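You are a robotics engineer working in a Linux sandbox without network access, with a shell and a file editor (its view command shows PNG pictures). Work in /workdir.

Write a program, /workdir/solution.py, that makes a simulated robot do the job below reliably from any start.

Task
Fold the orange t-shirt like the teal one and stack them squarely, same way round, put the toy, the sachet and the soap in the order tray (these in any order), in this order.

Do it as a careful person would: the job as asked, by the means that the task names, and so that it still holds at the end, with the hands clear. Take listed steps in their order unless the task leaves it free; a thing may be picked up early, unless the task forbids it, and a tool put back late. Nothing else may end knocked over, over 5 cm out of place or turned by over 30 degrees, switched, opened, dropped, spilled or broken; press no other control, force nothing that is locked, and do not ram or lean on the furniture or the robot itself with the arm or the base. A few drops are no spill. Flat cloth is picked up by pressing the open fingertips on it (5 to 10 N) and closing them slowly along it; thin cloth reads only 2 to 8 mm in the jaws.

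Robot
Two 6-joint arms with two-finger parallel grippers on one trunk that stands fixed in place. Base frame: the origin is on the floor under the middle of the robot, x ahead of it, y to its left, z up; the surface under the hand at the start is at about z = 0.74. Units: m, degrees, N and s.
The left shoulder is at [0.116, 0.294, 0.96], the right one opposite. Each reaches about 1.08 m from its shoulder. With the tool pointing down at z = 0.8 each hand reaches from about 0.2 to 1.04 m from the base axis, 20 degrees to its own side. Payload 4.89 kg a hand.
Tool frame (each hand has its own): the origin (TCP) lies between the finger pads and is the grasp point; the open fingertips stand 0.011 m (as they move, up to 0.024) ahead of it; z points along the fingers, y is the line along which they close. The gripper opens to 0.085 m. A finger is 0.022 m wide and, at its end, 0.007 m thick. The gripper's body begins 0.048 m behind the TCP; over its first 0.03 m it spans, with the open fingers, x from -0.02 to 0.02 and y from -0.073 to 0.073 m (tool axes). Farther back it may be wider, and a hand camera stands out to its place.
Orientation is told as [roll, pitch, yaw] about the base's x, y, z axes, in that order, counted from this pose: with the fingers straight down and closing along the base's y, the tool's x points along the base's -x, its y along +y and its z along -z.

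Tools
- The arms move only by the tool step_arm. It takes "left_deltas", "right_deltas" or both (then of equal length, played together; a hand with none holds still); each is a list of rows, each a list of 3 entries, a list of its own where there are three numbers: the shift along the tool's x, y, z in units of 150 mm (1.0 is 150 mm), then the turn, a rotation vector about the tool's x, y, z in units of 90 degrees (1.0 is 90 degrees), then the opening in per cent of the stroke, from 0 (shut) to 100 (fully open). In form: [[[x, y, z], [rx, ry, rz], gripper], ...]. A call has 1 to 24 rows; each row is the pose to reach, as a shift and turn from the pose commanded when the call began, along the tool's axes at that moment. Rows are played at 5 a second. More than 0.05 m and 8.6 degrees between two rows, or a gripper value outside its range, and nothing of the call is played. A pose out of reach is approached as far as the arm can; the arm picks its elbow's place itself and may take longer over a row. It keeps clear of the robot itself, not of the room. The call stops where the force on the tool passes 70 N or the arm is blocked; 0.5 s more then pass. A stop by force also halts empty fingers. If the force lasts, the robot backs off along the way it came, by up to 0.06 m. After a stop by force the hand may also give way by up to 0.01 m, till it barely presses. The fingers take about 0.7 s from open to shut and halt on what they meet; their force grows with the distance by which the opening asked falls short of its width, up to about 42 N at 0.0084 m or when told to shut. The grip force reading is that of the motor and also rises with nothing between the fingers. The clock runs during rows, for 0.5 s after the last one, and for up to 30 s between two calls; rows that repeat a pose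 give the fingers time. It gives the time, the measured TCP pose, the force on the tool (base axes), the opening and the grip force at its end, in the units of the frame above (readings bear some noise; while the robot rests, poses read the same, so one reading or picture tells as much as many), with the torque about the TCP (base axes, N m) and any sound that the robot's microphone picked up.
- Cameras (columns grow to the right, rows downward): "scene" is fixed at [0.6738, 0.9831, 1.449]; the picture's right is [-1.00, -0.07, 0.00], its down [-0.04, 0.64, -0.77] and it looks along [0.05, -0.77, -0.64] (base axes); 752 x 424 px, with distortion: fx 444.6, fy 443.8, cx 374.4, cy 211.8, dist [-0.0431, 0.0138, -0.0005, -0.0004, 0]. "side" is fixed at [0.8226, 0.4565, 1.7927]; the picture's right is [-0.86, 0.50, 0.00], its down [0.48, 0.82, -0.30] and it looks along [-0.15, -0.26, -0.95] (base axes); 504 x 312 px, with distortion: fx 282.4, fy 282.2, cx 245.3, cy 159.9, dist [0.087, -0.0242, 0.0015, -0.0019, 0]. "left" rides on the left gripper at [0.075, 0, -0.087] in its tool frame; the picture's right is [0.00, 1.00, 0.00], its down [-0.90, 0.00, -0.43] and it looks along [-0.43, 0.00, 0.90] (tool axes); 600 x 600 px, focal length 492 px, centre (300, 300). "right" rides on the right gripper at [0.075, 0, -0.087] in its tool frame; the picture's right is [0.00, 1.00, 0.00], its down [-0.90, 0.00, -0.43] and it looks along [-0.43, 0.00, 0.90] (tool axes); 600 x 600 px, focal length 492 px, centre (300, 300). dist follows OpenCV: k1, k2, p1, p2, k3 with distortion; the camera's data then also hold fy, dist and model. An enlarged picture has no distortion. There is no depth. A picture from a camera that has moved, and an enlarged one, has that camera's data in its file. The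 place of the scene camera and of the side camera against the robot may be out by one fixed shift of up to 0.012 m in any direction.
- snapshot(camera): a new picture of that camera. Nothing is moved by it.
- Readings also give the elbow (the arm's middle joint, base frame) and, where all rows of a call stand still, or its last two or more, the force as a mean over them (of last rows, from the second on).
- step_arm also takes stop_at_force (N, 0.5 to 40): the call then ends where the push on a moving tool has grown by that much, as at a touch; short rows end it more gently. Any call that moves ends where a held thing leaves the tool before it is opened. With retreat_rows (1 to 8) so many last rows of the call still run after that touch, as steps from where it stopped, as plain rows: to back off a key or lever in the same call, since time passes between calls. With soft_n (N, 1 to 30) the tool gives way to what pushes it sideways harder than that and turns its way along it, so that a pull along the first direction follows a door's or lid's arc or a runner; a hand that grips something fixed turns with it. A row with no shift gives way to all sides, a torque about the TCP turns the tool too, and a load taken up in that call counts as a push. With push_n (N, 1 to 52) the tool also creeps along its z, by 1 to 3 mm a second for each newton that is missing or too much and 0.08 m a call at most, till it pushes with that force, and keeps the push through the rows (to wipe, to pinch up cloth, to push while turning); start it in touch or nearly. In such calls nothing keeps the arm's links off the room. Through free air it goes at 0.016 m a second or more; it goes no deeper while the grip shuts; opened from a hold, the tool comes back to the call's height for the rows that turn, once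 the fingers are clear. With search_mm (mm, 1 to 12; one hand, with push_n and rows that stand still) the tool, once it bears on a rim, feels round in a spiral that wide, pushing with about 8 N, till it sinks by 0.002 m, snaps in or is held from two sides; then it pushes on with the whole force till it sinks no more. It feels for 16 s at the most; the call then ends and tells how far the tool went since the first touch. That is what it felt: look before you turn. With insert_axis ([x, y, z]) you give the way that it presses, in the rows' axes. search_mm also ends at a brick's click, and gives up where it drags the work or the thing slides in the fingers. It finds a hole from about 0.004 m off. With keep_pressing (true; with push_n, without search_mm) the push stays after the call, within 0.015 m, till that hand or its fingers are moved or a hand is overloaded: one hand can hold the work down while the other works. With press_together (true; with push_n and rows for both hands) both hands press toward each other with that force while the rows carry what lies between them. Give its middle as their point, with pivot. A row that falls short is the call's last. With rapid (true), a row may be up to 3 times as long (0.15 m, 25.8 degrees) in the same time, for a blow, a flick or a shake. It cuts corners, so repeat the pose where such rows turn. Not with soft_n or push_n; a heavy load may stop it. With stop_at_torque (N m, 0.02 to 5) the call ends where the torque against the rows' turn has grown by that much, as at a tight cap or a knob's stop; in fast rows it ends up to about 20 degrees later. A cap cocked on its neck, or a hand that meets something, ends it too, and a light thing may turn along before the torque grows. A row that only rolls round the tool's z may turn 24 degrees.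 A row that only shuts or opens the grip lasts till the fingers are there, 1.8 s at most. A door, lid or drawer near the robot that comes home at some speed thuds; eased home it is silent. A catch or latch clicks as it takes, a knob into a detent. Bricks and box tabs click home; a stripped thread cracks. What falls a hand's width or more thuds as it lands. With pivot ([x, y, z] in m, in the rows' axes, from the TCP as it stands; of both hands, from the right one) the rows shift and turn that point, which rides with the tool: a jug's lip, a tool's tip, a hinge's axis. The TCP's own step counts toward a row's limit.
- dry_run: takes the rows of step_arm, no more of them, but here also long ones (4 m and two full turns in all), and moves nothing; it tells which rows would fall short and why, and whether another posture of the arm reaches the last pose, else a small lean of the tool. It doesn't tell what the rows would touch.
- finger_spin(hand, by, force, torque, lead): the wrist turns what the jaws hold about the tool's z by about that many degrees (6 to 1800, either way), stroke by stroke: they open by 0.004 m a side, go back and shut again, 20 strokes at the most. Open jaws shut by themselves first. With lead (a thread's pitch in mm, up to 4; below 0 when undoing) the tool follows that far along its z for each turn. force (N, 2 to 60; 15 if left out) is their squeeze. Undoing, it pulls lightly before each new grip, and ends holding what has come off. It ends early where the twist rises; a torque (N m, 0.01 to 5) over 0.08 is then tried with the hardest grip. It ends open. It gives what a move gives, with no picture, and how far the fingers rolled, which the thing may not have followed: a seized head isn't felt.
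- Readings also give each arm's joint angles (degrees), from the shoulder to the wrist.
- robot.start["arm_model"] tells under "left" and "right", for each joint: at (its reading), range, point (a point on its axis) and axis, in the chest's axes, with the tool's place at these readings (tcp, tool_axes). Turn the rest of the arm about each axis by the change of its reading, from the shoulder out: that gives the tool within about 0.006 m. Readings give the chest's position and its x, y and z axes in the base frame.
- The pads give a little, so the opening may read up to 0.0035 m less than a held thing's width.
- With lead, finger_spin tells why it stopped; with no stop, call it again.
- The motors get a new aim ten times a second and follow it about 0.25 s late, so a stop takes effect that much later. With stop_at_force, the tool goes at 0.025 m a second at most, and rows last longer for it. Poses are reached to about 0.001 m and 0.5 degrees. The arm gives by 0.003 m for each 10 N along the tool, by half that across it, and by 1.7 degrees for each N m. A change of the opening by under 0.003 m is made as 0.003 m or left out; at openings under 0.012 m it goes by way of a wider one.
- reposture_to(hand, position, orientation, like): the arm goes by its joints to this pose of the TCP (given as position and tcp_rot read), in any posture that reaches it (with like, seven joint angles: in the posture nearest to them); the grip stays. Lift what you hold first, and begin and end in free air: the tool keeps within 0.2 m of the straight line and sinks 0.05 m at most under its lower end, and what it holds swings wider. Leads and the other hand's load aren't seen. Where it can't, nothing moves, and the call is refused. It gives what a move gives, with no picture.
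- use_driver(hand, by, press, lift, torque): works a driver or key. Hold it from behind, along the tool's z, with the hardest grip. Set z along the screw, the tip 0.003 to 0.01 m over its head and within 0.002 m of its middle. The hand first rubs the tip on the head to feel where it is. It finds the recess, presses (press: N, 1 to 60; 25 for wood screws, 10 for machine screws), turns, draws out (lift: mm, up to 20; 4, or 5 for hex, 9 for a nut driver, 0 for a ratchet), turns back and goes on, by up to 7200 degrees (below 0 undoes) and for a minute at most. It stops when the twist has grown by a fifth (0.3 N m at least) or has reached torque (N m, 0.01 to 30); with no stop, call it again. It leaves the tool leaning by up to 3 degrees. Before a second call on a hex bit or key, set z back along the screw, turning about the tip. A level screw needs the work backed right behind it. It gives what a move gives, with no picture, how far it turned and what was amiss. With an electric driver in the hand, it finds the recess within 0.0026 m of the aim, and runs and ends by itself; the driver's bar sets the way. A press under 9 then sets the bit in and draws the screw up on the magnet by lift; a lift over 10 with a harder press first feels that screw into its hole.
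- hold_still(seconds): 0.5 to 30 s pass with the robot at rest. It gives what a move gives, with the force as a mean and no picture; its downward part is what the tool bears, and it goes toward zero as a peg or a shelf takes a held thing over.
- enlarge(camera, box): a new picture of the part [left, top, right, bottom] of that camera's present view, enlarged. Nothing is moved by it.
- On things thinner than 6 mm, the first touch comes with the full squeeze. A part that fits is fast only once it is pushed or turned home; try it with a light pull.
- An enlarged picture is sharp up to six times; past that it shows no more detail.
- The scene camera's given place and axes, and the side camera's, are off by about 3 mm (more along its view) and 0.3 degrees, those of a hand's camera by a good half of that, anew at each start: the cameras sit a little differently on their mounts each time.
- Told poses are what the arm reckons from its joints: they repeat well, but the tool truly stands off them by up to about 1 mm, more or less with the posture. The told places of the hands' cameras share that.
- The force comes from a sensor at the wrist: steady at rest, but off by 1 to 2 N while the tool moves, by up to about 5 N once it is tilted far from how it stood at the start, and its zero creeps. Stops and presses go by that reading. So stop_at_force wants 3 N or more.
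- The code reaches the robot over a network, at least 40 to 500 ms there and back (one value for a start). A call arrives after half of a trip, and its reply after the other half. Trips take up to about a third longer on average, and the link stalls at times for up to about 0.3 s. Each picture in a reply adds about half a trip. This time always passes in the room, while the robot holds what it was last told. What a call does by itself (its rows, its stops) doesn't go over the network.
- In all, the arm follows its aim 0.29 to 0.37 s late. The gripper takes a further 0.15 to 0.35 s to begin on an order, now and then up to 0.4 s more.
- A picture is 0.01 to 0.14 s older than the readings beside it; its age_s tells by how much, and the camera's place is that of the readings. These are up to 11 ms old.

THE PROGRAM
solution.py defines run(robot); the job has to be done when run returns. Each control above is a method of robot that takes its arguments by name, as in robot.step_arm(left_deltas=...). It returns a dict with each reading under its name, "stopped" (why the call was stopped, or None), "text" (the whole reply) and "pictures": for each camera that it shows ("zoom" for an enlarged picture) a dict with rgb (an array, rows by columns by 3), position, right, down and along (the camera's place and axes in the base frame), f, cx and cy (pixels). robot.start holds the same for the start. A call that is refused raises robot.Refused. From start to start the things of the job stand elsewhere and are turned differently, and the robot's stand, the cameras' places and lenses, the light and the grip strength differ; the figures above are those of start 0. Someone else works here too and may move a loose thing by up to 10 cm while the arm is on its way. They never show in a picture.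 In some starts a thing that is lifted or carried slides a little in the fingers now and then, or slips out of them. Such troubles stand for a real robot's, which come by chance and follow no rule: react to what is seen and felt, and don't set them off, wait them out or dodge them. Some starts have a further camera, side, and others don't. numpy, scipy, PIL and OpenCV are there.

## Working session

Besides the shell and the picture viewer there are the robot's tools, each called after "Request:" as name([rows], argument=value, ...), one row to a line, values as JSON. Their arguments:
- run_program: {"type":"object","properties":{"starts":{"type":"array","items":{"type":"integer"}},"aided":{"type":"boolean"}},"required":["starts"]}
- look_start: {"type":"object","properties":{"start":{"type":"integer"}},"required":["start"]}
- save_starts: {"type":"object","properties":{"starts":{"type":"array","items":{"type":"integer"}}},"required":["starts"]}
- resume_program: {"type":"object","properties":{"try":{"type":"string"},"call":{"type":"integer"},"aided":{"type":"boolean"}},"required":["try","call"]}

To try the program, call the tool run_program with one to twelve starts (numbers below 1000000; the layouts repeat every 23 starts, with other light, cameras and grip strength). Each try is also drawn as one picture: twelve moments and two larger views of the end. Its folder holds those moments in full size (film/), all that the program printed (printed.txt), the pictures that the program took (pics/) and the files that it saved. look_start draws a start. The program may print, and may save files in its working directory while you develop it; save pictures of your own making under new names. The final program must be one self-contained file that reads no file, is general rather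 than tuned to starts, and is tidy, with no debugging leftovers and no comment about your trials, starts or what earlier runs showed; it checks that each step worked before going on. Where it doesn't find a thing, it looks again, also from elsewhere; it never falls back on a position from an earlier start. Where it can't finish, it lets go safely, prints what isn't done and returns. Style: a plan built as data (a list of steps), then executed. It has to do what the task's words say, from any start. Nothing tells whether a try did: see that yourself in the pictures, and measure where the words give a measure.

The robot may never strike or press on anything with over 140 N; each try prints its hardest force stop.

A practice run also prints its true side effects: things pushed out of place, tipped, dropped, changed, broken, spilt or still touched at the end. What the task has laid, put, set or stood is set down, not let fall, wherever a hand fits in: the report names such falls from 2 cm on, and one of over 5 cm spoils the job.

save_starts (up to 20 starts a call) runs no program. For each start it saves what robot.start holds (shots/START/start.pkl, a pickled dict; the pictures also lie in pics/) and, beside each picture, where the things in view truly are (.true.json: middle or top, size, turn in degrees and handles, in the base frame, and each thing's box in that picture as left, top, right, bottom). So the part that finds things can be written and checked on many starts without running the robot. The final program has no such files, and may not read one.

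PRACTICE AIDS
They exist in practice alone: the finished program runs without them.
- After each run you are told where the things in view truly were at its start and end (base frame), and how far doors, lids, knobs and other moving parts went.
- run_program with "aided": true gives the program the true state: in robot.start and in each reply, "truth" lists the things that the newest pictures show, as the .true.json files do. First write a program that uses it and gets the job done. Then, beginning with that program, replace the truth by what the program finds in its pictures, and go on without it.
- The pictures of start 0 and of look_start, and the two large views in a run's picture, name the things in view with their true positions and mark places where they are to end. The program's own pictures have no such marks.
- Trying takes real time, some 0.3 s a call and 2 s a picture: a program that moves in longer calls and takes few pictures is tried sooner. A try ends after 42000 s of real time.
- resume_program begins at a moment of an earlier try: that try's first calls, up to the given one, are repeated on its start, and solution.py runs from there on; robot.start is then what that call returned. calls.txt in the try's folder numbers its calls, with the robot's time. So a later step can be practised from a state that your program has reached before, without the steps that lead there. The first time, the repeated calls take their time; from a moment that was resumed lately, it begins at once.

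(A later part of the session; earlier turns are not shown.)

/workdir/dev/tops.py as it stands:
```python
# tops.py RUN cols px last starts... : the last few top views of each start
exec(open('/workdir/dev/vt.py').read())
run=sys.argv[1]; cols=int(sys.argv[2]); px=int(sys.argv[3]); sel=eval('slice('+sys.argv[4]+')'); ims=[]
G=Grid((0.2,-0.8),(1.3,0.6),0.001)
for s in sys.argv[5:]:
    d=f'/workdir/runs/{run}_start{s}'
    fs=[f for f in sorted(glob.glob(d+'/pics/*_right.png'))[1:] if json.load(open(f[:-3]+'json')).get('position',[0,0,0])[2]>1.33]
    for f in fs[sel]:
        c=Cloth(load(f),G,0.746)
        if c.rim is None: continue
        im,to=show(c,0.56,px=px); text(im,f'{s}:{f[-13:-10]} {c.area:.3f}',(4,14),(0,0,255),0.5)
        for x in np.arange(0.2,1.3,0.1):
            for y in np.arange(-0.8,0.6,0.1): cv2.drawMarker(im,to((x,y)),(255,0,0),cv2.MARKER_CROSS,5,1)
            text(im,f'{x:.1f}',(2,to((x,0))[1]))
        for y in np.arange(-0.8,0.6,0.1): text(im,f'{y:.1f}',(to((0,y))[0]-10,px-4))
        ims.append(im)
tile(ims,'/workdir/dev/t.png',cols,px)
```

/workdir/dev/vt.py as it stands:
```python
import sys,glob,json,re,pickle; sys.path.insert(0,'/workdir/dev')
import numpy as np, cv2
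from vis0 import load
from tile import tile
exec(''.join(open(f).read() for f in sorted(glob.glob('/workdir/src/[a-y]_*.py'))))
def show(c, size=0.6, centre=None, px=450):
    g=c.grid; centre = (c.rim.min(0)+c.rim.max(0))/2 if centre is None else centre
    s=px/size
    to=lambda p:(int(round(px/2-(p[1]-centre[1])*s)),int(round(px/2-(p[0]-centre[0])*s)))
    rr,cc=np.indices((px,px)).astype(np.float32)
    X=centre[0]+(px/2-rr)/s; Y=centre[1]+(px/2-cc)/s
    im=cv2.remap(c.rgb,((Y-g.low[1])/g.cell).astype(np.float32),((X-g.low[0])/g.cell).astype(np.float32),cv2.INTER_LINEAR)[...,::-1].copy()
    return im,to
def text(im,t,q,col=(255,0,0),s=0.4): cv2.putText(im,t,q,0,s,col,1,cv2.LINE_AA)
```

View /workdir/dev/t.png

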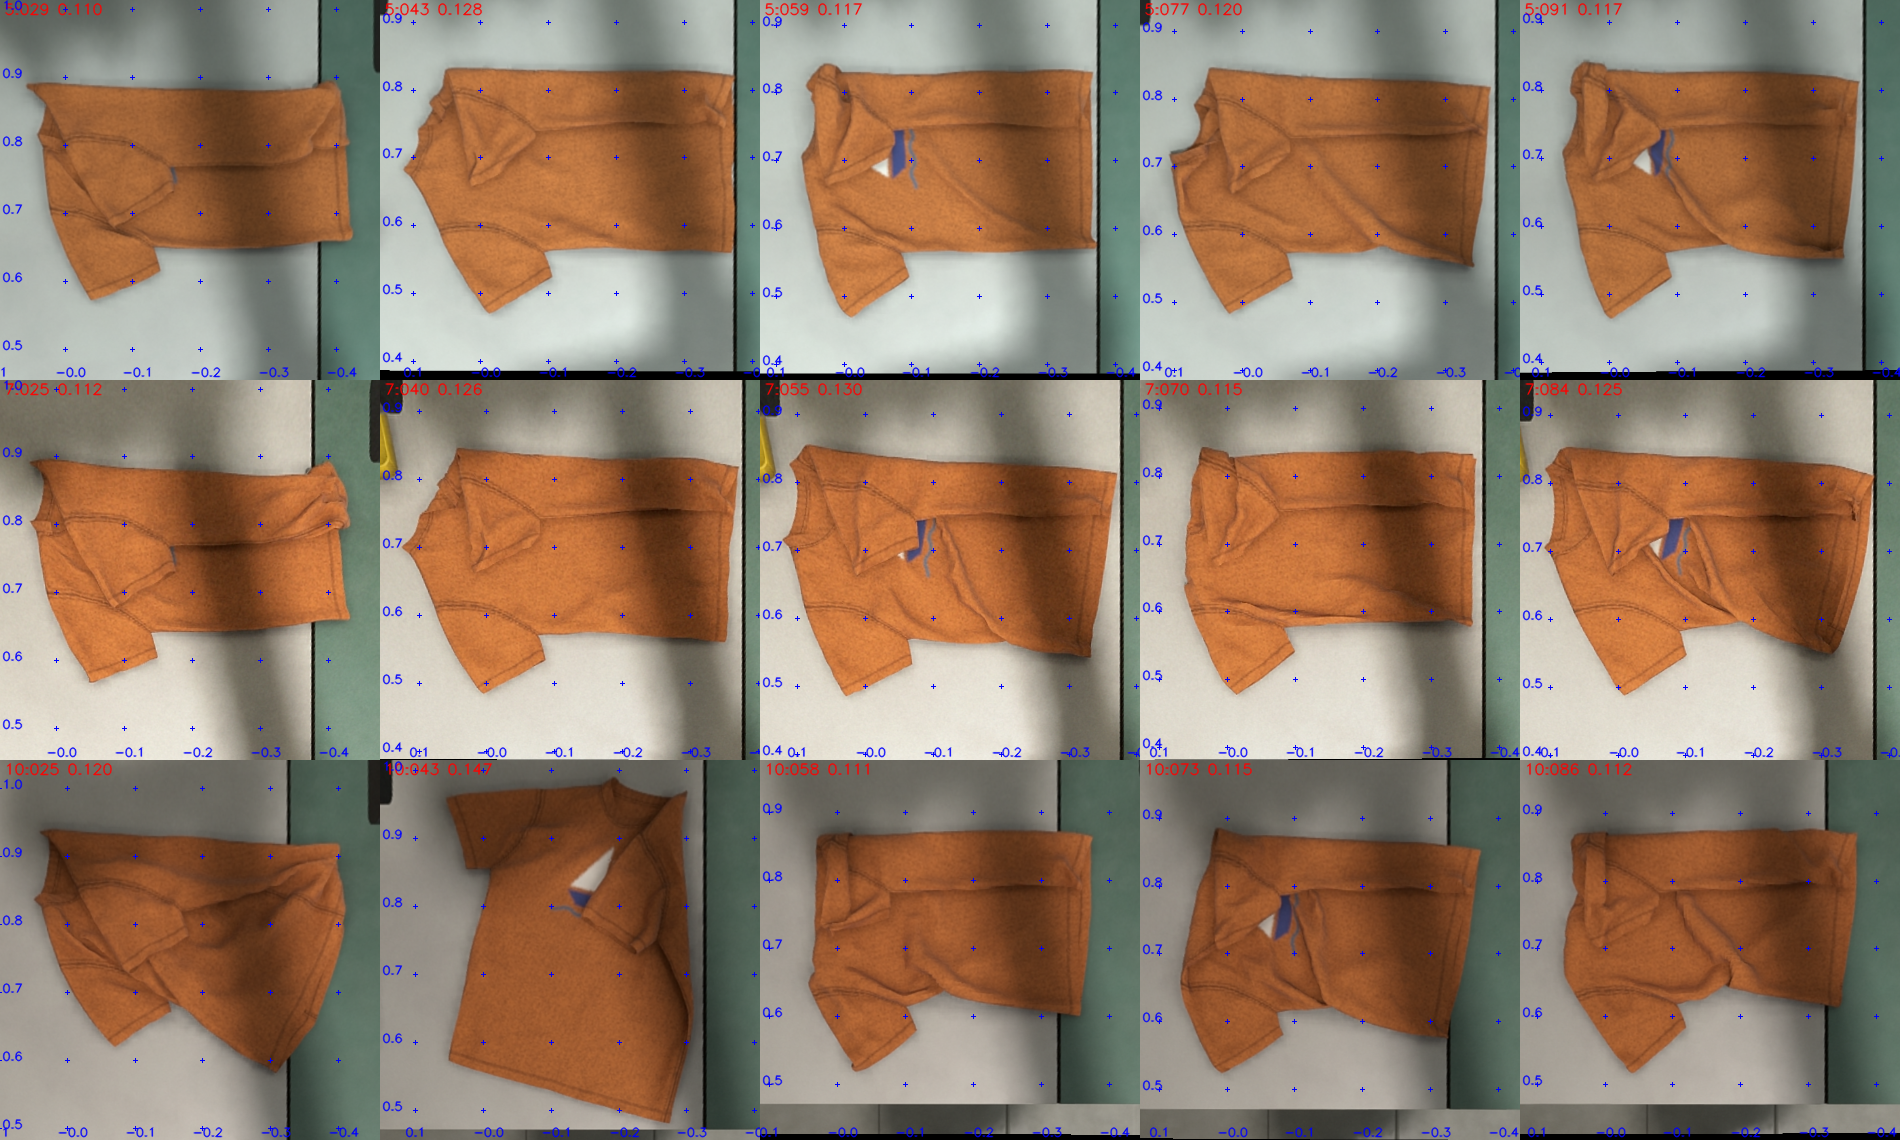

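```bash
cd /workdir; for s in 0 1 2 3 4 6 8 9 11; do echo == $s; grep -E "READY|HOLD|TROUBLE|LOOK|STRIP|PACKET|STACKED" runs/012_start$s/log.txt | cut -c1-200; done; python3 dev/tops.py 012 6 316 "1,4" 0 1 2 3 4 6 8 9 11
```

```text
== 0
LOOK area 0.033 print 0.0
HOLD corners [[0.724, 0.12], [0.521, 0.048]] [51, -42] {'left': 39.07383535900871, 'right': 131.56117356835716}
LOOK area 0.114 print 0.0
HOLD drape [[0.576, -0.037], [0.649, -0.418]] [-24, 49] {'left': -2.5722054306373963, 'right': -2.5722054306373963}
LOOK area 0.129 print 0.0
READY stray 0.007 neck [ 0.465 -0.092] cuff [ 0.353 -0.363] hem [-0.004 -0.267] moved [0.001 0.027] turn 6.349
TROUBLE the shirt slipped out of a hand
== 1
LOOK area 0.034 print 0.0
HOLD corners [[0.864, 0.054], [0.681, -0.059]] [-119, -28] {'left': 29.362341595917542, 'right': 117.53877438530651}
LOOK area 0.089 print 0.0
HOLD shoulders [[0.685, -0.152], [0.986, 0.02]] [1, 58] {'left': -90.527410671761, 'right': -163.32461489357007}
LOOK area 0.142 print 51.12
HOLD drape [[0.985, 0.042], [0.602, 0.039]] [16, -61] {'left': 97.77162870971063, 'right': 97.77162870971063}
LOOK area 0.129 print 0.0
READY stray 0.007 neck [ 0.453 -0.103] cuff [ 0.351 -0.372] hem [ 0.007 -0.278] moved [-0.003  0.025] turn 7.631
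TROUBLE the fingers did not catch the cloth
== 2
LOOK area 0.032 print 0.0
HOLD corners [[0.601, -0.002], [0.389, -0.047]] [-136, -47] {'left': 45.62736926233171, 'right': 137.23399786055916}
LOOK area 0.114 print 0.0
HOLD drape [[0.58, -0.075], [0.671, -0.437]] [-5, 60] {'left': -5.271894823134218, 'right': -5.271894823134218}
LOOK area 0.124 print 0.0
READY stray 0.005 neck [ 0.47  -0.091] cuff [ 0.331 -0.342] hem [-0.    -0.251] moved [-0.008  0.032] turn 6.151
LOOK area 0.081 print 0.0
STRIP want 0.198 widths [0.177 0.173] stray 0.004 0.003 length 0.475 neck [ 0.47  -0.095] shift 0.129 moved [-0.007 -0.136] turn -1.697
LOOK area 0.041 print 0.0
PACKET run 0.003 0.241 collar 0.238 reach -0.092 0.097 size 0.238 0.189 area 0.041
STACKED run -0.12 0.118 reach -0.17 0.096 size 0.238 0.265 area 0.043
TROUBLE the toy did not come up
TROUBLE the toy did not come up
TROUBLE the toy did not come up
== 3
LOOK area 0.035 print 0.0
HOLD corners [[0.886, 0.056], [0.718, -0.079]] [-112, -22] {'left': 21.86401614850223, 'right': 111.74531424069437}
LOOK area 0.083 print 0.0
HOLD shoulders [[0.666, -0.128], [0.965, 0.034]] [-4, 57] {'left': -85.51875820736561, 'right': -161.68172220573462}
LOOK area 0.134 print 50.83
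HOLD drape [[0.972, 0.055], [0.594, 0.035]] [18, -56] {'left': 95.37146856723712, 'right': 95.37146856723712}
LOOK area 0.13 print 0.0
READY stray 0.005 neck [ 0.467 -0.094] cuff [ 0.358 -0.366] hem [-0.004 -0.262] moved [-0.01   0.028] turn 9.011
LOOK area 0.086 print 0.0
STRIP want 0.198 widths [0.192 0.183] stray 0.009 0.005 length 0.48 neck [ 0.467 -0.098] shift 0.136 moved [-0.006 -0.141] turn -1.466
LOOK area 0.043 print 0.0
PACKET run 0.003 0.242 collar 0.232 reach -0.099 0.104 size 0.239 0.203 area 0.043
STACKED run -0.155 0.113 reach -0.115 0.1 size 0.268 0.215 area 0.044
STACKED run -0.151 0.113 reach -0.115 0.099 size 0.264 0.214 area 0.042
== 4
LOOK area 0.034 print 0.0
HOLD corners [[0.763, -0.037], [0.558, -0.107]] [-131, -42] {'left': 41.291608156187266, 'right': 131.56952370084582}
LOOK area 0.089 print 0.0
HOLD shoulders [[0.587, -0.154], [0.895, -0.012]] [-13, 74] {'left': -77.12881394150494, 'right': -163.8527406884354}
LOOK area 0.133 print 46.82
HOLD drape [[0.913, 0.039], [0.53, 0.005]] [-86, -56] {'left': 93.13425999370564, 'right': 93.13425999370564}
LOOK area 0.128 print 0.0
READY stray 0.004 neck [ 0.473 -0.099] cuff [ 0.343 -0.353] hem [-0.004 -0.253] moved [-0.007  0.029] turn 6.636
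LOOK area 0.088 print 0.0
STRIP want 0.198 widths [0.187 0.195] stray 0.004 0.003 length 0.48 neck [ 0.471 -0.105] shift 0.127 moved [-0.014 -0.129] turn -2.435
LOOK area 0.045 print 0.0
PACKET run 0.005 0.248 collar 0.234 reach -0.104 0.102 size 0.243 0.206 area 0.045
STACKED run -0.095 0.144 reach -0.088 0.121 size 0.239 0.209 area 0.038
== 6
LOOK area 0.034 print 0.0
HOLD corners [[0.78, 0.169], [0.756, -0.101]] [-97, 79] {'left': 7.385239202057164, 'right': 10.741976078337245}
LOOK area 0.109 print 0.0
HOLD drape [[0.712, 0.027], [0.52, -0.28]] [-51, 1] {'left': 40.608884916402516, 'right': 40.608884916402516}
LOOK area 0.127 print 15.52
READY stray 0.007 neck [ 0.465 -0.066] cuff [ 0.361 -0.342] hem [ 0.024 -0.278] moved [0.001 0.006] turn 1.927
HOLD drape [[0.532, 0.026], [0.572, -0.314]] [-14, 42] {'left': 1.9444561683495039, 'right': 1.9444561683495039}
LOOK area 0.123 print 0.0
READY stray 0.007 neck [ 0.463 -0.087] cuff [ 0.352 -0.35 ] hem [-0.001 -0.25 ] moved [-0.009  0.018] turn 4.741
LOOK area 0.08 print 0.0
STRIP want 0.198 widths [0.184 0.166] stray 0.008 0.006 length 0.473 neck [ 0.462 -0.086] shift 0.125 moved [-0.004 -0.127] turn 0.031
LOOK area 0.039 print 0.0
PACKET run -0.0 0.233 collar 0.229 reach -0.09 0.096 size 0.234 0.187 area 0.039
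STACKED run -0.123 0.134 reach -0.102 0.104 size 0.257 0.206 area 0.047
TROUBLE the soap did not come up
== 8
LOOK area 0.034 print 0.0
HOLD corners [[0.741, 0.088], [0.556, -0.024]] [-116, -28] {'left': 26.315040535116964, 'right': 117.78206369963448}
LOOK area 0.106 print 0.0
HOLD shoulders [[0.582, -0.058], [0.894, 0.042]] [-15, 71] {'left': -74.69168301562755, 'right': -160.79643277670027}
LOOK area 0.137 print 61.99
HOLD drape [[0.927, 0.038], [0.541, 0.048]] [-150, -60] {'left': 99.8415049033917, 'right': 99.8415049033917}
LOOK area 0.13 print 0.0
READY stray 0.006 neck [ 0.472 -0.096] cuff [ 0.36  -0.353] hem [ 0.    -0.267] moved [-0.004  0.028] turn 6.818
LOOK area 0.085 print 0.0
STRIP want 0.198 widths [0.184 0.185] stray 0.004 0.003 length 0.481 neck [ 0.473 -0.099] shift 0.127 moved [-0.007 -0.121] turn -0.224
LOOK area 0.041 print 0.0
PACKET run 0.008 0.241 collar 0.237 reach -0.097 0.1 size 0.232 0.198 area 0.041
STACKED run -0.118 0.131 reach -0.106 0.108 size 0.249 0.214 area 0.045
== 9
LOOK area 0.034 print 0.0
HOLD corners [[0.808, 0.052], [0.623, -0.059]] [-122, -30] {'left': 31.924753515954023, 'right': 119.65840955209404}
LOOK area 0.112 print 0.0
HOLD drape [[0.563, -0.06], [0.694, -0.43]] [-15, 67] {'left': -10.760258624887584, 'right': -10.760258624887584}
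LOOK area 0.128 print 0.0
READY stray 0.004 neck [ 0.472 -0.09 ] cuff [ 0.359 -0.363] hem [ 0.01  -0.267] moved [-0.01   0.029] turn 6.159
LOOK area 0.083 print 0.0
STRIP want 0.198 widths [0.186 0.175] stray 0.006 0.005 length 0.477 neck [ 0.471 -0.095] shift 0.127 moved [-0.    -0.128] turn -0.681
LOOK area 0.042 print 0.0
PACKET run 0.009 0.247 collar 0.237 reach -0.094 0.099 size 0.238 0.193 area 0.042
TROUBLE the fingers did not catch the cloth
== 11
LOOK area 0.032 print 0.0
HOLD corners [[0.802, 0.084], [0.594, 0.04]] [40, -49] {'left': 50.09295992021106, 'right': 138.84501486097543}
LOOK area 0.08 print 0.0
HOLD corners [[0.597, -0.124], [0.786, -0.411]] [-3, 53] {'left': -87.2657089936261, 'right': 37.0834731836602}
LOOK area 0.14 print 0.0
HOLD shoulders [[0.679, 0.039], [0.429, -0.184]] [-72, 11] {'left': -18.06000694921775, 'right': 78.60995942621321}
LOOK area 0.142 print 69.14
HOLD flank [[0.554, -0.301], [0.945, -0.27]] [65, 126] {'left': -94.59051234458866, 'right': -94.59051234458866}
TROUBLE the hands did not get to the shirt
LOOK area 0.142 print 69.03
HOLD flank [[0.555, -0.301], [0.945, -0.271]] [64, 123] {'left': -94.51233295480841, 'right': -94.51233295480841}
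TROUBLE the hands did not get to the shirt
LOOK area 0.142 print 68.7
TROUBLE the shirt does not come to lie flat
```

View /workdir/dev/t.png

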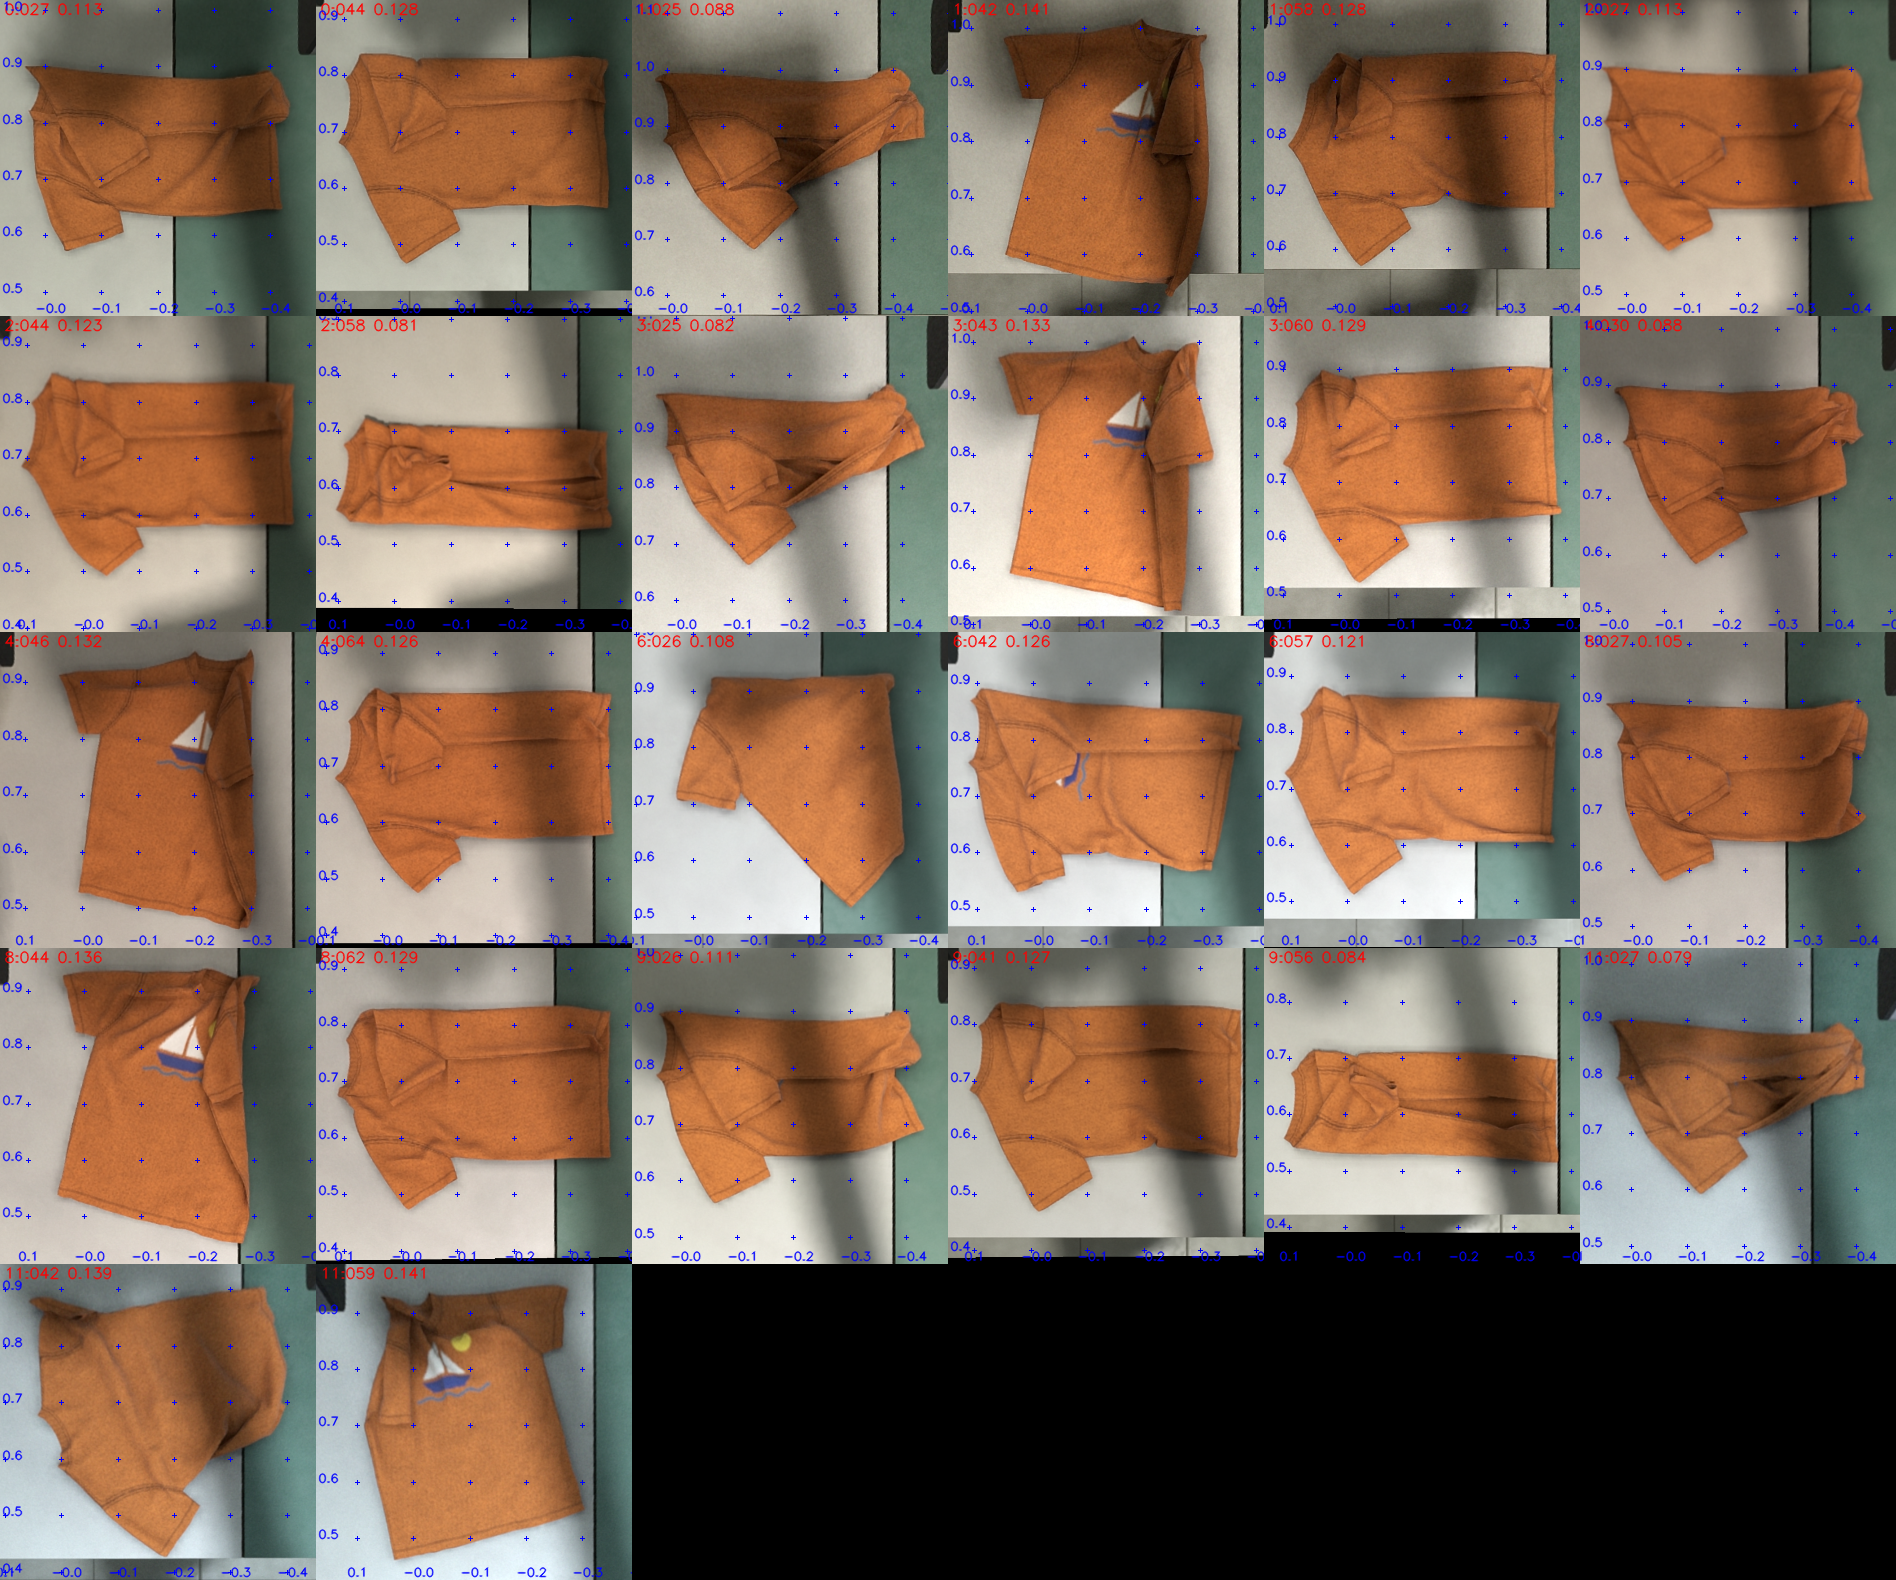

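```bash
cd /workdir; for s in 0 1 2 3 4 6 8 9; do echo == $s; grep -A8 "STEP fold_near" runs/012_start$s/log.txt | grep -E "^\[.*[45]r" | head -1| cut -c1-200; done; for s in 6 8; do grep -B3 -A3 STACKED runs/012_start$s/log.txt | cut -c1-300; done; ls runs/012_start6; grep -vE "TRUTH|^tips" runs/012_start2/log.txt | awk '/PLACE toy/{f=1} f' | cut -c1-170 | head -60
```

```text
== 0
[37] 4r t=81.0 real=107 l [0.472,-0.009,0.767] [0,-25,-13] F[-0.3,0.7,0.6] w0.0021 g41.9 | r [0.569,-0.363,0.766] [0,-25,42] F[1.4,-0.7,0.1] w0.0013 g41.8  
== 1
[48] 4r t=99.7 real=71 l [0.573,-0.046,0.766] [0,-25,-8] F[0.2,-1.0,2.7] w0.0016 g44.2 | r [0.679,-0.388,0.767] [0,-25,46] F[-0.3,-0.1,1.2] w0.0 g32.8  
== 2
[38] 4r t=76.5 real=310 l [0.496,-0.039,0.767] [0,-25,4] F[0.9,0.1,0.2] w0.004 g4.4 | r [0.585,-0.367,0.767] [0,-25,50] F[0.8,1.3,0.3] w0.0023 g4.4  
== 3
[50] 5r t=122.4 real=68 l [0.533,-0.038,0.766] [0,-25,-8] F[-0.7,0.4,1.0] w0.0025 g37.7 | r [0.652,-0.384,0.767] [0,-25,55] F[-0.4,-0.7,0.9] w0.0025 g38.3  
== 4
[51] 4r t=132.5 real=194 l [0.481,-0.066,0.767] [0,-25,-2] F[0.6,-1.4,3.0] w0.0033 g4.6 | r [0.584,-0.404,0.766] [0,-25,53] F[1.3,-0.7,0.1] w0.0027 g10.8  
== 6
[47] 4r t=108.0 real=80 l [0.516,-0.011,0.767] [0,-25,-6] F[1.2,-1.5,1.3] w0.0027 g31.8 | r [0.609,-0.358,0.767] [0,-25,52] F[-1.2,-1.0,-0.7] w0.0024 g32.1  
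== 8
[50] 4r t=133.1 real=264 l [0.479,-0.013,0.767] [0,-25,-8] F[0.2,-0.9,1.7] w0.0037 g4.7 | r [0.569,-0.367,0.767] [0,-25,47] F[-0.9,1.2,3.1] w0.002 g8.7  
== 9
[35] 5r t=76.4 real=321 l [0.469,-0.01,0.767] [0,-25,-11] F[-0.4,-1.8,0.4] w0.003 g6.7 | r [0.569,-0.36,0.767] [0,-25,40] F[1.0,-0.2,0.5] w0.0023 g12.7  
[81] 9r t=170.6 real=8 l [0.513,0.539,1.028] [4,9,84] F[-0.6,0.1,0.0] w0.0375 g0.1 | r [0.567,-0.299,1.103] [0,0,0] F[-0.7,0.2,-0.3] w0.0852 g0.1  
[82] 4r t=172.4 real=4 l [0.66,0.455,1.129] [0,25,3] F[-1.2,2.0,-1.1] w0.0852 g0.1  
[83] snapshot left t=None real=2
STACKED run -0.123 0.134 reach -0.102 0.104 size 0.257 0.206 area 0.047
[84] snapshot scene t=None real=2
   TRUTH [[0.724, 0.491, 0.783], [0.724, 0.397, 0.783], [0.675, 0.498, 0.792], [0.694, 0.385, 0.81]] neck [0.756, 0.429, 0.774] open 0.26 top 0.818
STEP goods
[86] 8r t=199.7 real=15 l [0.457,0.434,1.026] [0,0,-90] F[0.7,-0.7,0.1] w0.0541 g0.1 | r [0.532,-0.301,1.099] [0,0,0] F[-0.9,0.7,0.5] w0.0853 g0.1  
[87] 4r t=201.3 real=4 l [0.576,0.358,1.129] [0,26,-7] F[0.0,0.0,-1.1] w0.0847 g0.0  
[88] snapshot left t=None real=3
STACKED run -0.118 0.131 reach -0.106 0.108 size 0.249 0.214 area 0.045
[89] snapshot scene t=None real=2
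   TRUTH [[0.644, 0.382, 0.784], [0.654, 0.301, 0.786], [0.586, 0.401, 0.791], [0.577, 0.301, 0.799]] neck [0.656, 0.368, 0.783] open 0.25 top 0.824
STEP goods
calls.txt
film
film.png
log.txt
pics
printed.txt
solution.py
PLACE toy [-0.028 -0.042] 0.0 0.0 [0.755 0.274] -24.845 ['soap', 'sachet']
[119] 3r t=216.3 real=4 l [0.634,0.267,1.178] [0,25,-15] F[-1.3,0.7,-0.6] w0.0848 g0.0  
[120] snapshot left t=None real=1
[121] 4r t=218.3 real=4 l [0.586,0.247,0.836] [0,0,0] F[0.8,0.2,0.7] w0.0848 g0.0  
[122] snapshot left t=None real=1
[123] 6r t=220.5 real=4 l [0.589,0.244,0.798] [0,0,0] F[0.0,0.8,0.0] w0.0441 g0.0  
[124] 1r t=222.5 real=5 l [0.589,0.244,0.769] [0,0,0] F[0.2,0.4,0.4] w0.0441 g0.0  
[125] 1r t=223.9 real=3 l [0.589,0.244,0.769] [0,0,0] F[0.4,0.4,-0.1] w0.0279 g0.1  
[126] 1r t=225.6 real=4 l [0.589,0.244,0.769] [0,0,0] F[0.0,0.4,0.2] w0.026 g1.4  
[127] 3r t=227.0 real=3 l [0.589,0.245,0.815] [0,0,0] F[0.2,0.2,-0.9] w0.026 g1.6  
TROUBLE the toy did not come up
[128] 1r t=228.4 real=4 l [0.589,0.245,0.815] [0,0,0] F[0.4,0.2,-0.6] w0.0596 g0.0  
[129] 4r t=230.3 real=4 l [0.785,0.269,0.928] [0,26,-12] F[-1.3,0.4,-0.6] w0.0848 g0.1  
[130] snapshot left t=None real=1
PLACE toy [-0.028 -0.042] 0.0 0.0 [0.755 0.274] -24.819 ['soap', 'sachet']
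[131] 3r t=232.9 real=6 l [0.634,0.265,1.18] [0,25,-15] F[-1.2,0.1,-0.6] w0.0848 g0.0  
[132] snapshot left t=None real=2
[133] 4r t=234.8 real=3 l [0.585,0.262,0.836] [0,0,-7] F[0.4,0.6,0.3] w0.0848 g0.1  
[134] snapshot left t=None real=1
[135] 6r t=237.0 real=4 l [0.586,0.261,0.798] [0,0,-7] F[0.6,0.2,-0.1] w0.0441 g0.1  
[136] 1r t=239.0 real=5 l [0.586,0.26,0.768] [0,0,-7] F[0.7,0.6,0.5] w0.0441 g0.1  
[137] 1r t=240.4 real=3 l [0.586,0.26,0.768] [0,0,-7] F[0.5,0.9,0.0] w0.0279 g0.0  
[138] 1r t=242.1 real=4 l [0.586,0.26,0.768] [0,0,-7] F[0.4,0.6,0.3] w0.026 g2.5  
[139] 3r t=243.5 real=4 l [0.586,0.261,0.814] [0,0,-7] F[0.3,0.9,-1.5] w0.026 g3.1  
TROUBLE the toy did not come up
[140] 1r t=245.1 real=4 l [0.586,0.261,0.815] [0,0,-7] F[0.3,0.7,-0.6] w0.0596 g0.0  
[141] 4r t=246.8 real=3 l [0.784,0.269,0.93] [0,25,-12] F[-1.0,0.3,-0.5] w0.0853 g0.1  
[142] snapshot left t=None real=2
PLACE toy [-0.028 -0.042] 0.0 0.0 [0.755 0.275] -24.877 ['soap', 'sachet']
[143] 3r t=248.6 real=3 l [0.636,0.266,1.18] [0,26,-15] F[-1.6,0.0,-0.2] w0.0853 g0.0  
[144] snapshot left t=None real=1
[145] 4r t=250.5 real=4 l [0.595,0.267,0.836] [0,0,-30] F[0.5,0.6,0.5] w0.0853 g0.0  
[146] snapshot left t=None real=1
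[147] 6r t=252.7 real=5 l [0.596,0.266,0.798] [0,0,-30] F[0.8,0.4,0.2] w0.0443 g0.1  
[148] 1r t=254.7 real=6 l [0.596,0.266,0.769] [0,0,-30] F[0.5,0.4,0.6] w0.0443 g0.0  
[149] 1r t=256.3 real=3 l [0.596,0.266,0.769] [0,0,-30] F[0.8,0.4,0.4] w0.0275 g0.0  
[150] 1r t=258.0 real=4 l [0.596,0.266,0.769] [0,0,-30] F[0.6,0.6,0.7] w0.026 g1.9  
[151] 3r t=259.4 real=4 l [0.597,0.266,0.815] [0,0,-30] F[0.3,0.2,-0.9] w0.026 g1.7  
TROUBLE the toy did not come up
[152] 1r t=260.8 real=4 l [0.597,0.266,0.815] [0,0,-30] F[0.1,0.6,-0.5] w0.0596 g0.1  
[153] 3r t=262.5 real=4 l [0.785,0.27,0.928] [0,26,-12] F[-1.5,-0.4,-0.8] w0.0853 g0.1  
[154] snapshot left t=None real=1
```

```bash
cd /workdir; for s in 6 8; do grep -vE "^tips" runs/012_start$s/log.txt | awk '/STEP stack/{f=1} /STEP goods/{f=0} f' | cut -c1-230; ls runs/012_start$s/pics | tr '\n' ' '; done
```

```text
STEP stack
[65] 2r t=143.0 real=4 l [0.661,0.454,1.128] [0,26,3] F[-0.7,1.7,-1.0] w0.0852 g0.0  
[66] snapshot left t=None real=2
PILE [0.631 0.453] -5.786
[67] 8r t=146.1 real=7 l [0.719,-0.132,0.852] [10,5,-1] F[0.3,-0.1,-0.4] w0.0381 g0.0 | r [0.581,-0.125,0.853] [10,-20,-3] F[-1.6,-0.9,-0.6] w0.0375 g0.1  
[68] snapshot left t=None real=2
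pinch left [ 0.718 -0.139] adjusted [-0. -0.] yaw -1.727 lean [-4.696 10.146]
[69] snapshot right t=None real=2
   TRUTH [[0.676, 0.075, 0.749], [0.637, 0.079, 0.746], [0.699, -0.001, 0.758], [0.586, 0.01, 0.746]] neck [0.658, 0.083, 0.742] open 0.23 top 0.784
pinch right [ 0.59 -0.13] adjusted [0.    0.002] yaw -1.727 lean [20.292  9.393]
[70] 10r t=150.5 real=209 l [0.721,-0.118,0.772] [10,5,-1] F[-1.7,-2.1,6.5] w0.0069 g24.5 | r [0.584,-0.107,0.774] [10,-20,-4] F[0.0,-3.2,9.4] w0.0081 g21.4  
[71] snapshot right t=None real=23
   TRUTH [[0.679, 0.073, 0.747], [0.637, 0.077, 0.744], [0.701, -0.002, 0.76], [0.586, 0.01, 0.746]] neck [0.66, 0.082, 0.742] open 0.21 top 0.783
[72] 9r t=153.6 real=175 l [0.725,0.008,1.026] [6,8,-1] F[-0.6,0.1,-1.1] w0.0063 g23.8 | r [0.588,0.018,1.026] [6,-14,-2] F[-0.7,-0.4,-1.1] w0.0072 g18.6  
[73] snapshot scene t=None real=12
   TRUTH [[0.682, 0.034, 0.807], [0.605, 0.024, 0.803], [0.702, 0.029, 0.875], [0.578, 0.004, 0.861]] neck [0.64, -0.013, 0.782] open 0.07 top 1.028
[74] 18r t=158.6 real=186 l [0.795,0.501,1.039] [0,0,84] F[-0.2,-2.3,0.0] w0.0063 g22.8 | r [0.773,0.36,1.036] [-45,-37,100] F[-1.9,-0.5,-3.3] w0.0069 g17.3  
[75] snapshot scene t=None real=10
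   TRUTH [[0.762, 0.467, 0.816], [0.784, 0.387, 0.821], [0.781, 0.476, 0.884], [0.812, 0.353, 0.868]] neck [0.815, 0.395, 0.797] open 0.08 top 1.046
[76] 14r t=162.7 real=164 l [0.549,0.529,0.82] [4,9,84] F[1.8,0.2,3.5] w0.0063 g22.8 | r [0.54,0.393,0.82] [-7,-14,85] F[1.5,-1.1,2.5] w0.0069 g17.2  
[77] snapshot scene t=None real=17
   TRUTH [[0.724, 0.491, 0.783], [0.723, 0.397, 0.783], [0.674, 0.499, 0.792], [0.696, 0.385, 0.81]] neck [0.757, 0.43, 0.774] open 0.24 top 0.821
[78] snapshot left t=None real=20
[79] 1r t=165.2 real=102 l [0.549,0.529,0.819] [4,9,84] F[-0.3,0.4,0.5] w0.0372 g0.0 | r [0.539,0.392,0.818] [-7,-14,85] F[-1.2,-0.8,-0.4] w0.0375 g0.0  
[80] 4r t=166.9 real=64 l [0.512,0.539,0.907] [4,9,84] F[-0.4,0.3,-0.4] w0.0375 g0.0 | r [0.494,0.388,0.905] [-7,-14,85] F[-1.0,-0.6,-1.6] w0.0375 g0.1  
[81] 9r t=170.6 real=8 l [0.513,0.539,1.028] [4,9,84] F[-0.6,0.1,0.0] w0.0375 g0.1 | r [0.567,-0.299,1.103] [0,0,0] F[-0.7,0.2,-0.3] w0.0852 g0.1  
[82] 4r t=172.4 real=4 l [0.66,0.455,1.129] [0,25,3] F[-1.2,2.0,-1.1] w0.0852 g0.1  
[83] snapshot left t=None real=2
STACKED run -0.123 0.134 reach -0.102 0.104 size 0.257 0.206 area 0.047
[84] snapshot scene t=None real=2
   TRUTH [[0.724, 0.491, 0.783], [0.724, 0.397, 0.783], [0.675, 0.498, 0.792], [0.694, 0.385, 0.81]] neck [0.756, 0.429, 0.774] open 0.26 top 0.818
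000_left.json 000_left.png 000_right.json 000_right.png 000_scene.json 000_scene.png 000_side.json 000_side.png 003_left.json 003_left.png 006_left.json 006_left.png 008_right.json 008_right.png 011_right.json 011_right.png 013_left.json 013_left.png 014_right.json 014_right.png 026_right.json 026_right.png 028_left.json 028_left.png 029_right.json 029_right.png 042_right.json 042_right.png 045_left.json 045_left.png 046_right.json 046_right.png 057_right.json 057_right.png 060_left.json 060_left.png 061_right.json 061_right.png 070_right.json 070_right.png 072_left.json 072_left.png 073_right.json 073_right.png 076_right.json 076_right.png 078_right.json 078_right.png 083_right.json 083_right.png 085_left.json 085_left.png 088_left.json 088_left.png 089_right.json 089_right.png 091_right.json 091_right.png 093_scene.json 093_scene.png 095_scene.json 095_scene.png 097_scene.json 097_scene.png 098_left.json 098_left.png 104_left.json 104_left.png 105_scene.json 105_scene.png 107_left.json 107_left.png 109_left.json 109_left.png 111_left.json 111_left.png 114_left.json 114_left.png 123_left.json 123_left.png 125_left.json 125_left.png 127_left.json 127_left.png 139_left.json 139_left.png 141_left.json 141_left.png 143_left.json 143_left.png 145_left.json 145_left.png 158_left.json 158_left.png 160_left.json 160_left.png 162_left.json 162_left.png 164_left.json 164_left.png 177_left.json 177_left.png 179_left.json 179_left.png STEP stack
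[70] 2r t=170.9 real=3 l [0.576,0.359,1.13] [0,25,-7] F[0.1,0.3,0.9] w0.0853 g0.1  
[71] snapshot left t=None real=1
PILE [0.547 0.363] -0.004
[72] 9r t=174.1 real=7 l [0.689,-0.119,0.855] [-30,9,-180] F[-1.4,0.1,0.8] w0.0541 g0.1 | r [0.544,-0.125,0.858] [32,-24,-4] F[-0.5,0.3,0.9] w0.0544 g0.0  
[73] snapshot left t=None real=2
pinch left [ 0.694 -0.128] adjusted [ 0.    -0.002] yaw -176.997 lean [ 8.415 30.483]
[74] snapshot right t=None real=2
   TRUTH [[0.612, 0.079, 0.75], [0.584, 0.084, 0.756], [0.67, -0.007, 0.757], [0.549, 0.002, 0.749]] neck [0.604, 0.085, 0.743] open 0.24 top 0.778
pinch right [ 0.552 -0.13 ] adjusted [-0.     0.002] yaw 3.003 lean [23.394 31.268]
[75] 10r t=178.6 real=130 l [0.688,-0.104,0.772] [-30,10,-180] F[-2.2,0.8,7.2] w0.0088 g25.6 | r [0.54,-0.106,0.77] [32,-24,-4] F[0.3,-0.5,4.1] w0.0088 g25.6  
[76] snapshot right t=None real=12
   TRUTH [[0.613, 0.082, 0.749], [0.584, 0.091, 0.745], [0.67, -0.003, 0.756], [0.548, 0.005, 0.749]] neck [0.603, 0.088, 0.743] open 0.22 top 0.778
[77] 10r t=182.7 real=163 l [0.689,0.022,1.019] [-7,-8,-177] F[-1.5,0.5,-0.3] w0.0085 g26.0 | r [0.542,0.023,1.019] [6,-8,2] F[0.4,0.5,1.0] w0.0082 g23.5  
[78] snapshot scene t=None real=7
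   TRUTH [[0.622, 0.044, 0.811], [0.556, 0.036, 0.8], [0.659, 0.031, 0.882], [0.548, 0.029, 0.888]] neck [0.603, 0.014, 0.793] open 0.07 top 1.027
[79] 16r t=187.0 real=220 l [0.704,0.434,1.031] [0,0,-90] F[0.6,-1.2,0.2] w0.0082 g25.7 | r [0.706,0.284,1.031] [-14,-22,93] F[-1.2,1.5,0.2] w0.0082 g23.2  
[80] snapshot scene t=None real=14
   TRUTH [[0.685, 0.378, 0.817], [0.695, 0.311, 0.812], [0.697, 0.399, 0.882], [0.709, 0.298, 0.898]] neck [0.715, 0.352, 0.803] open 0.08 top 1.036
[81] 12r t=190.6 real=200 l [0.466,0.432,0.82] [1,0,-90] F[4.5,-0.4,9.2] w0.0088 g25.9 | r [0.472,0.292,0.82] [-1,0,90] F[3.6,1.4,7.1] w0.0088 g25.3  
[82] snapshot scene t=None real=11
   TRUTH [[0.646, 0.382, 0.784], [0.655, 0.301, 0.786], [0.587, 0.401, 0.791], [0.577, 0.301, 0.799]] neck [0.656, 0.367, 0.783] open 0.22 top 0.826
[83] snapshot left t=None real=16
[84] 1r t=194.6 real=168 l [0.466,0.432,0.822] [2,0,-90] F[0.0,0.2,0.6] w0.0541 g0.1 | r [0.472,0.293,0.822] [-1,0,90] F[-0.1,0.9,0.4] w0.0541 g0.0  
[85] 4r t=196.2 real=71 l [0.456,0.433,0.905] [0,0,-90] F[-0.2,0.4,0.4] w0.0541 g0.1 | r [0.462,0.292,0.905] [0,0,90] F[-0.3,0.1,-0.1] w0.0541 g0.1  
[86] 8r t=199.7 real=15 l [0.457,0.434,1.026] [0,0,-90] F[0.7,-0.7,0.1] w0.0541 g0.1 | r [0.532,-0.301,1.099] [0,0,0] F[-0.9,0.7,0.5] w0.0853 g0.1  
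[87] 4r t=201.3 real=4 l [0.576,0.358,1.129] [0,26,-7] F[0.0,0.0,-1.1] w0.0847 g0.0  
[88] snapshot left t=None real=3
STACKED run -0.118 0.131 reach -0.106 0.108 size 0.249 0.214 area 0.045
[89] snapshot scene t=None real=2
   TRUTH [[0.644, 0.382, 0.784], [0.654, 0.301, 0.786], [0.586, 0.401, 0.791], [0.577, 0.301, 0.799]] neck [0.656, 0.368, 0.783] open 0.25 top 0.824
000_left.json 000_left.png 000_right.json 000_right.png 000_scene.json 000_scene.png 000_side.json 000_side.png 003_left.json 003_left.png 006_left.json 006_left.png 008_right.json 008_right.png 011_right.json 011_right.png 013_left.json 013_left.png 014_right.json 014_right.png 027_right.json 027_right.png 030_left.json 030_left.png 031_right.json 031_right.png 044_right.json 044_right.png 046_left.json 046_left.png 047_right.json 047_right.png 062_right.json 062_right.png 065_left.json 065_left.png 066_right.json 066_right.png 076_right.json 076_right.png 079_left.json 079_left.png 080_right.json 080_right.png 083_right.json 083_right.png 086_right.json 086_right.png 090_right.json 090_right.png 092_left.json 092_left.png 095_left.json 095_left.png 096_right.json 096_right.png 098_right.json 098_right.png 100_scene.json 100_scene.png 102_scene.json 102_scene.png 104_scene.json 104_scene.png 105_left.json 105_left.png 111_left.json 111_left.png 112_scene.json 112_scene.png 114_left.json 114_left.png 116_left.json 116_left.png 118_left.json 118_left.png 120_left.json 120_left.png 132_left.json 132_left.png 134_left.json 134_left.png 136_left.json 136_left.png 138_left.json 138_left.png 150_left.json 150_left.png 153_left.json 153_left.png 155_left.json 155_left.png 157_left.json 157_left.png 169_left.json 169_left.png 171_left.json 171_left.png 
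```

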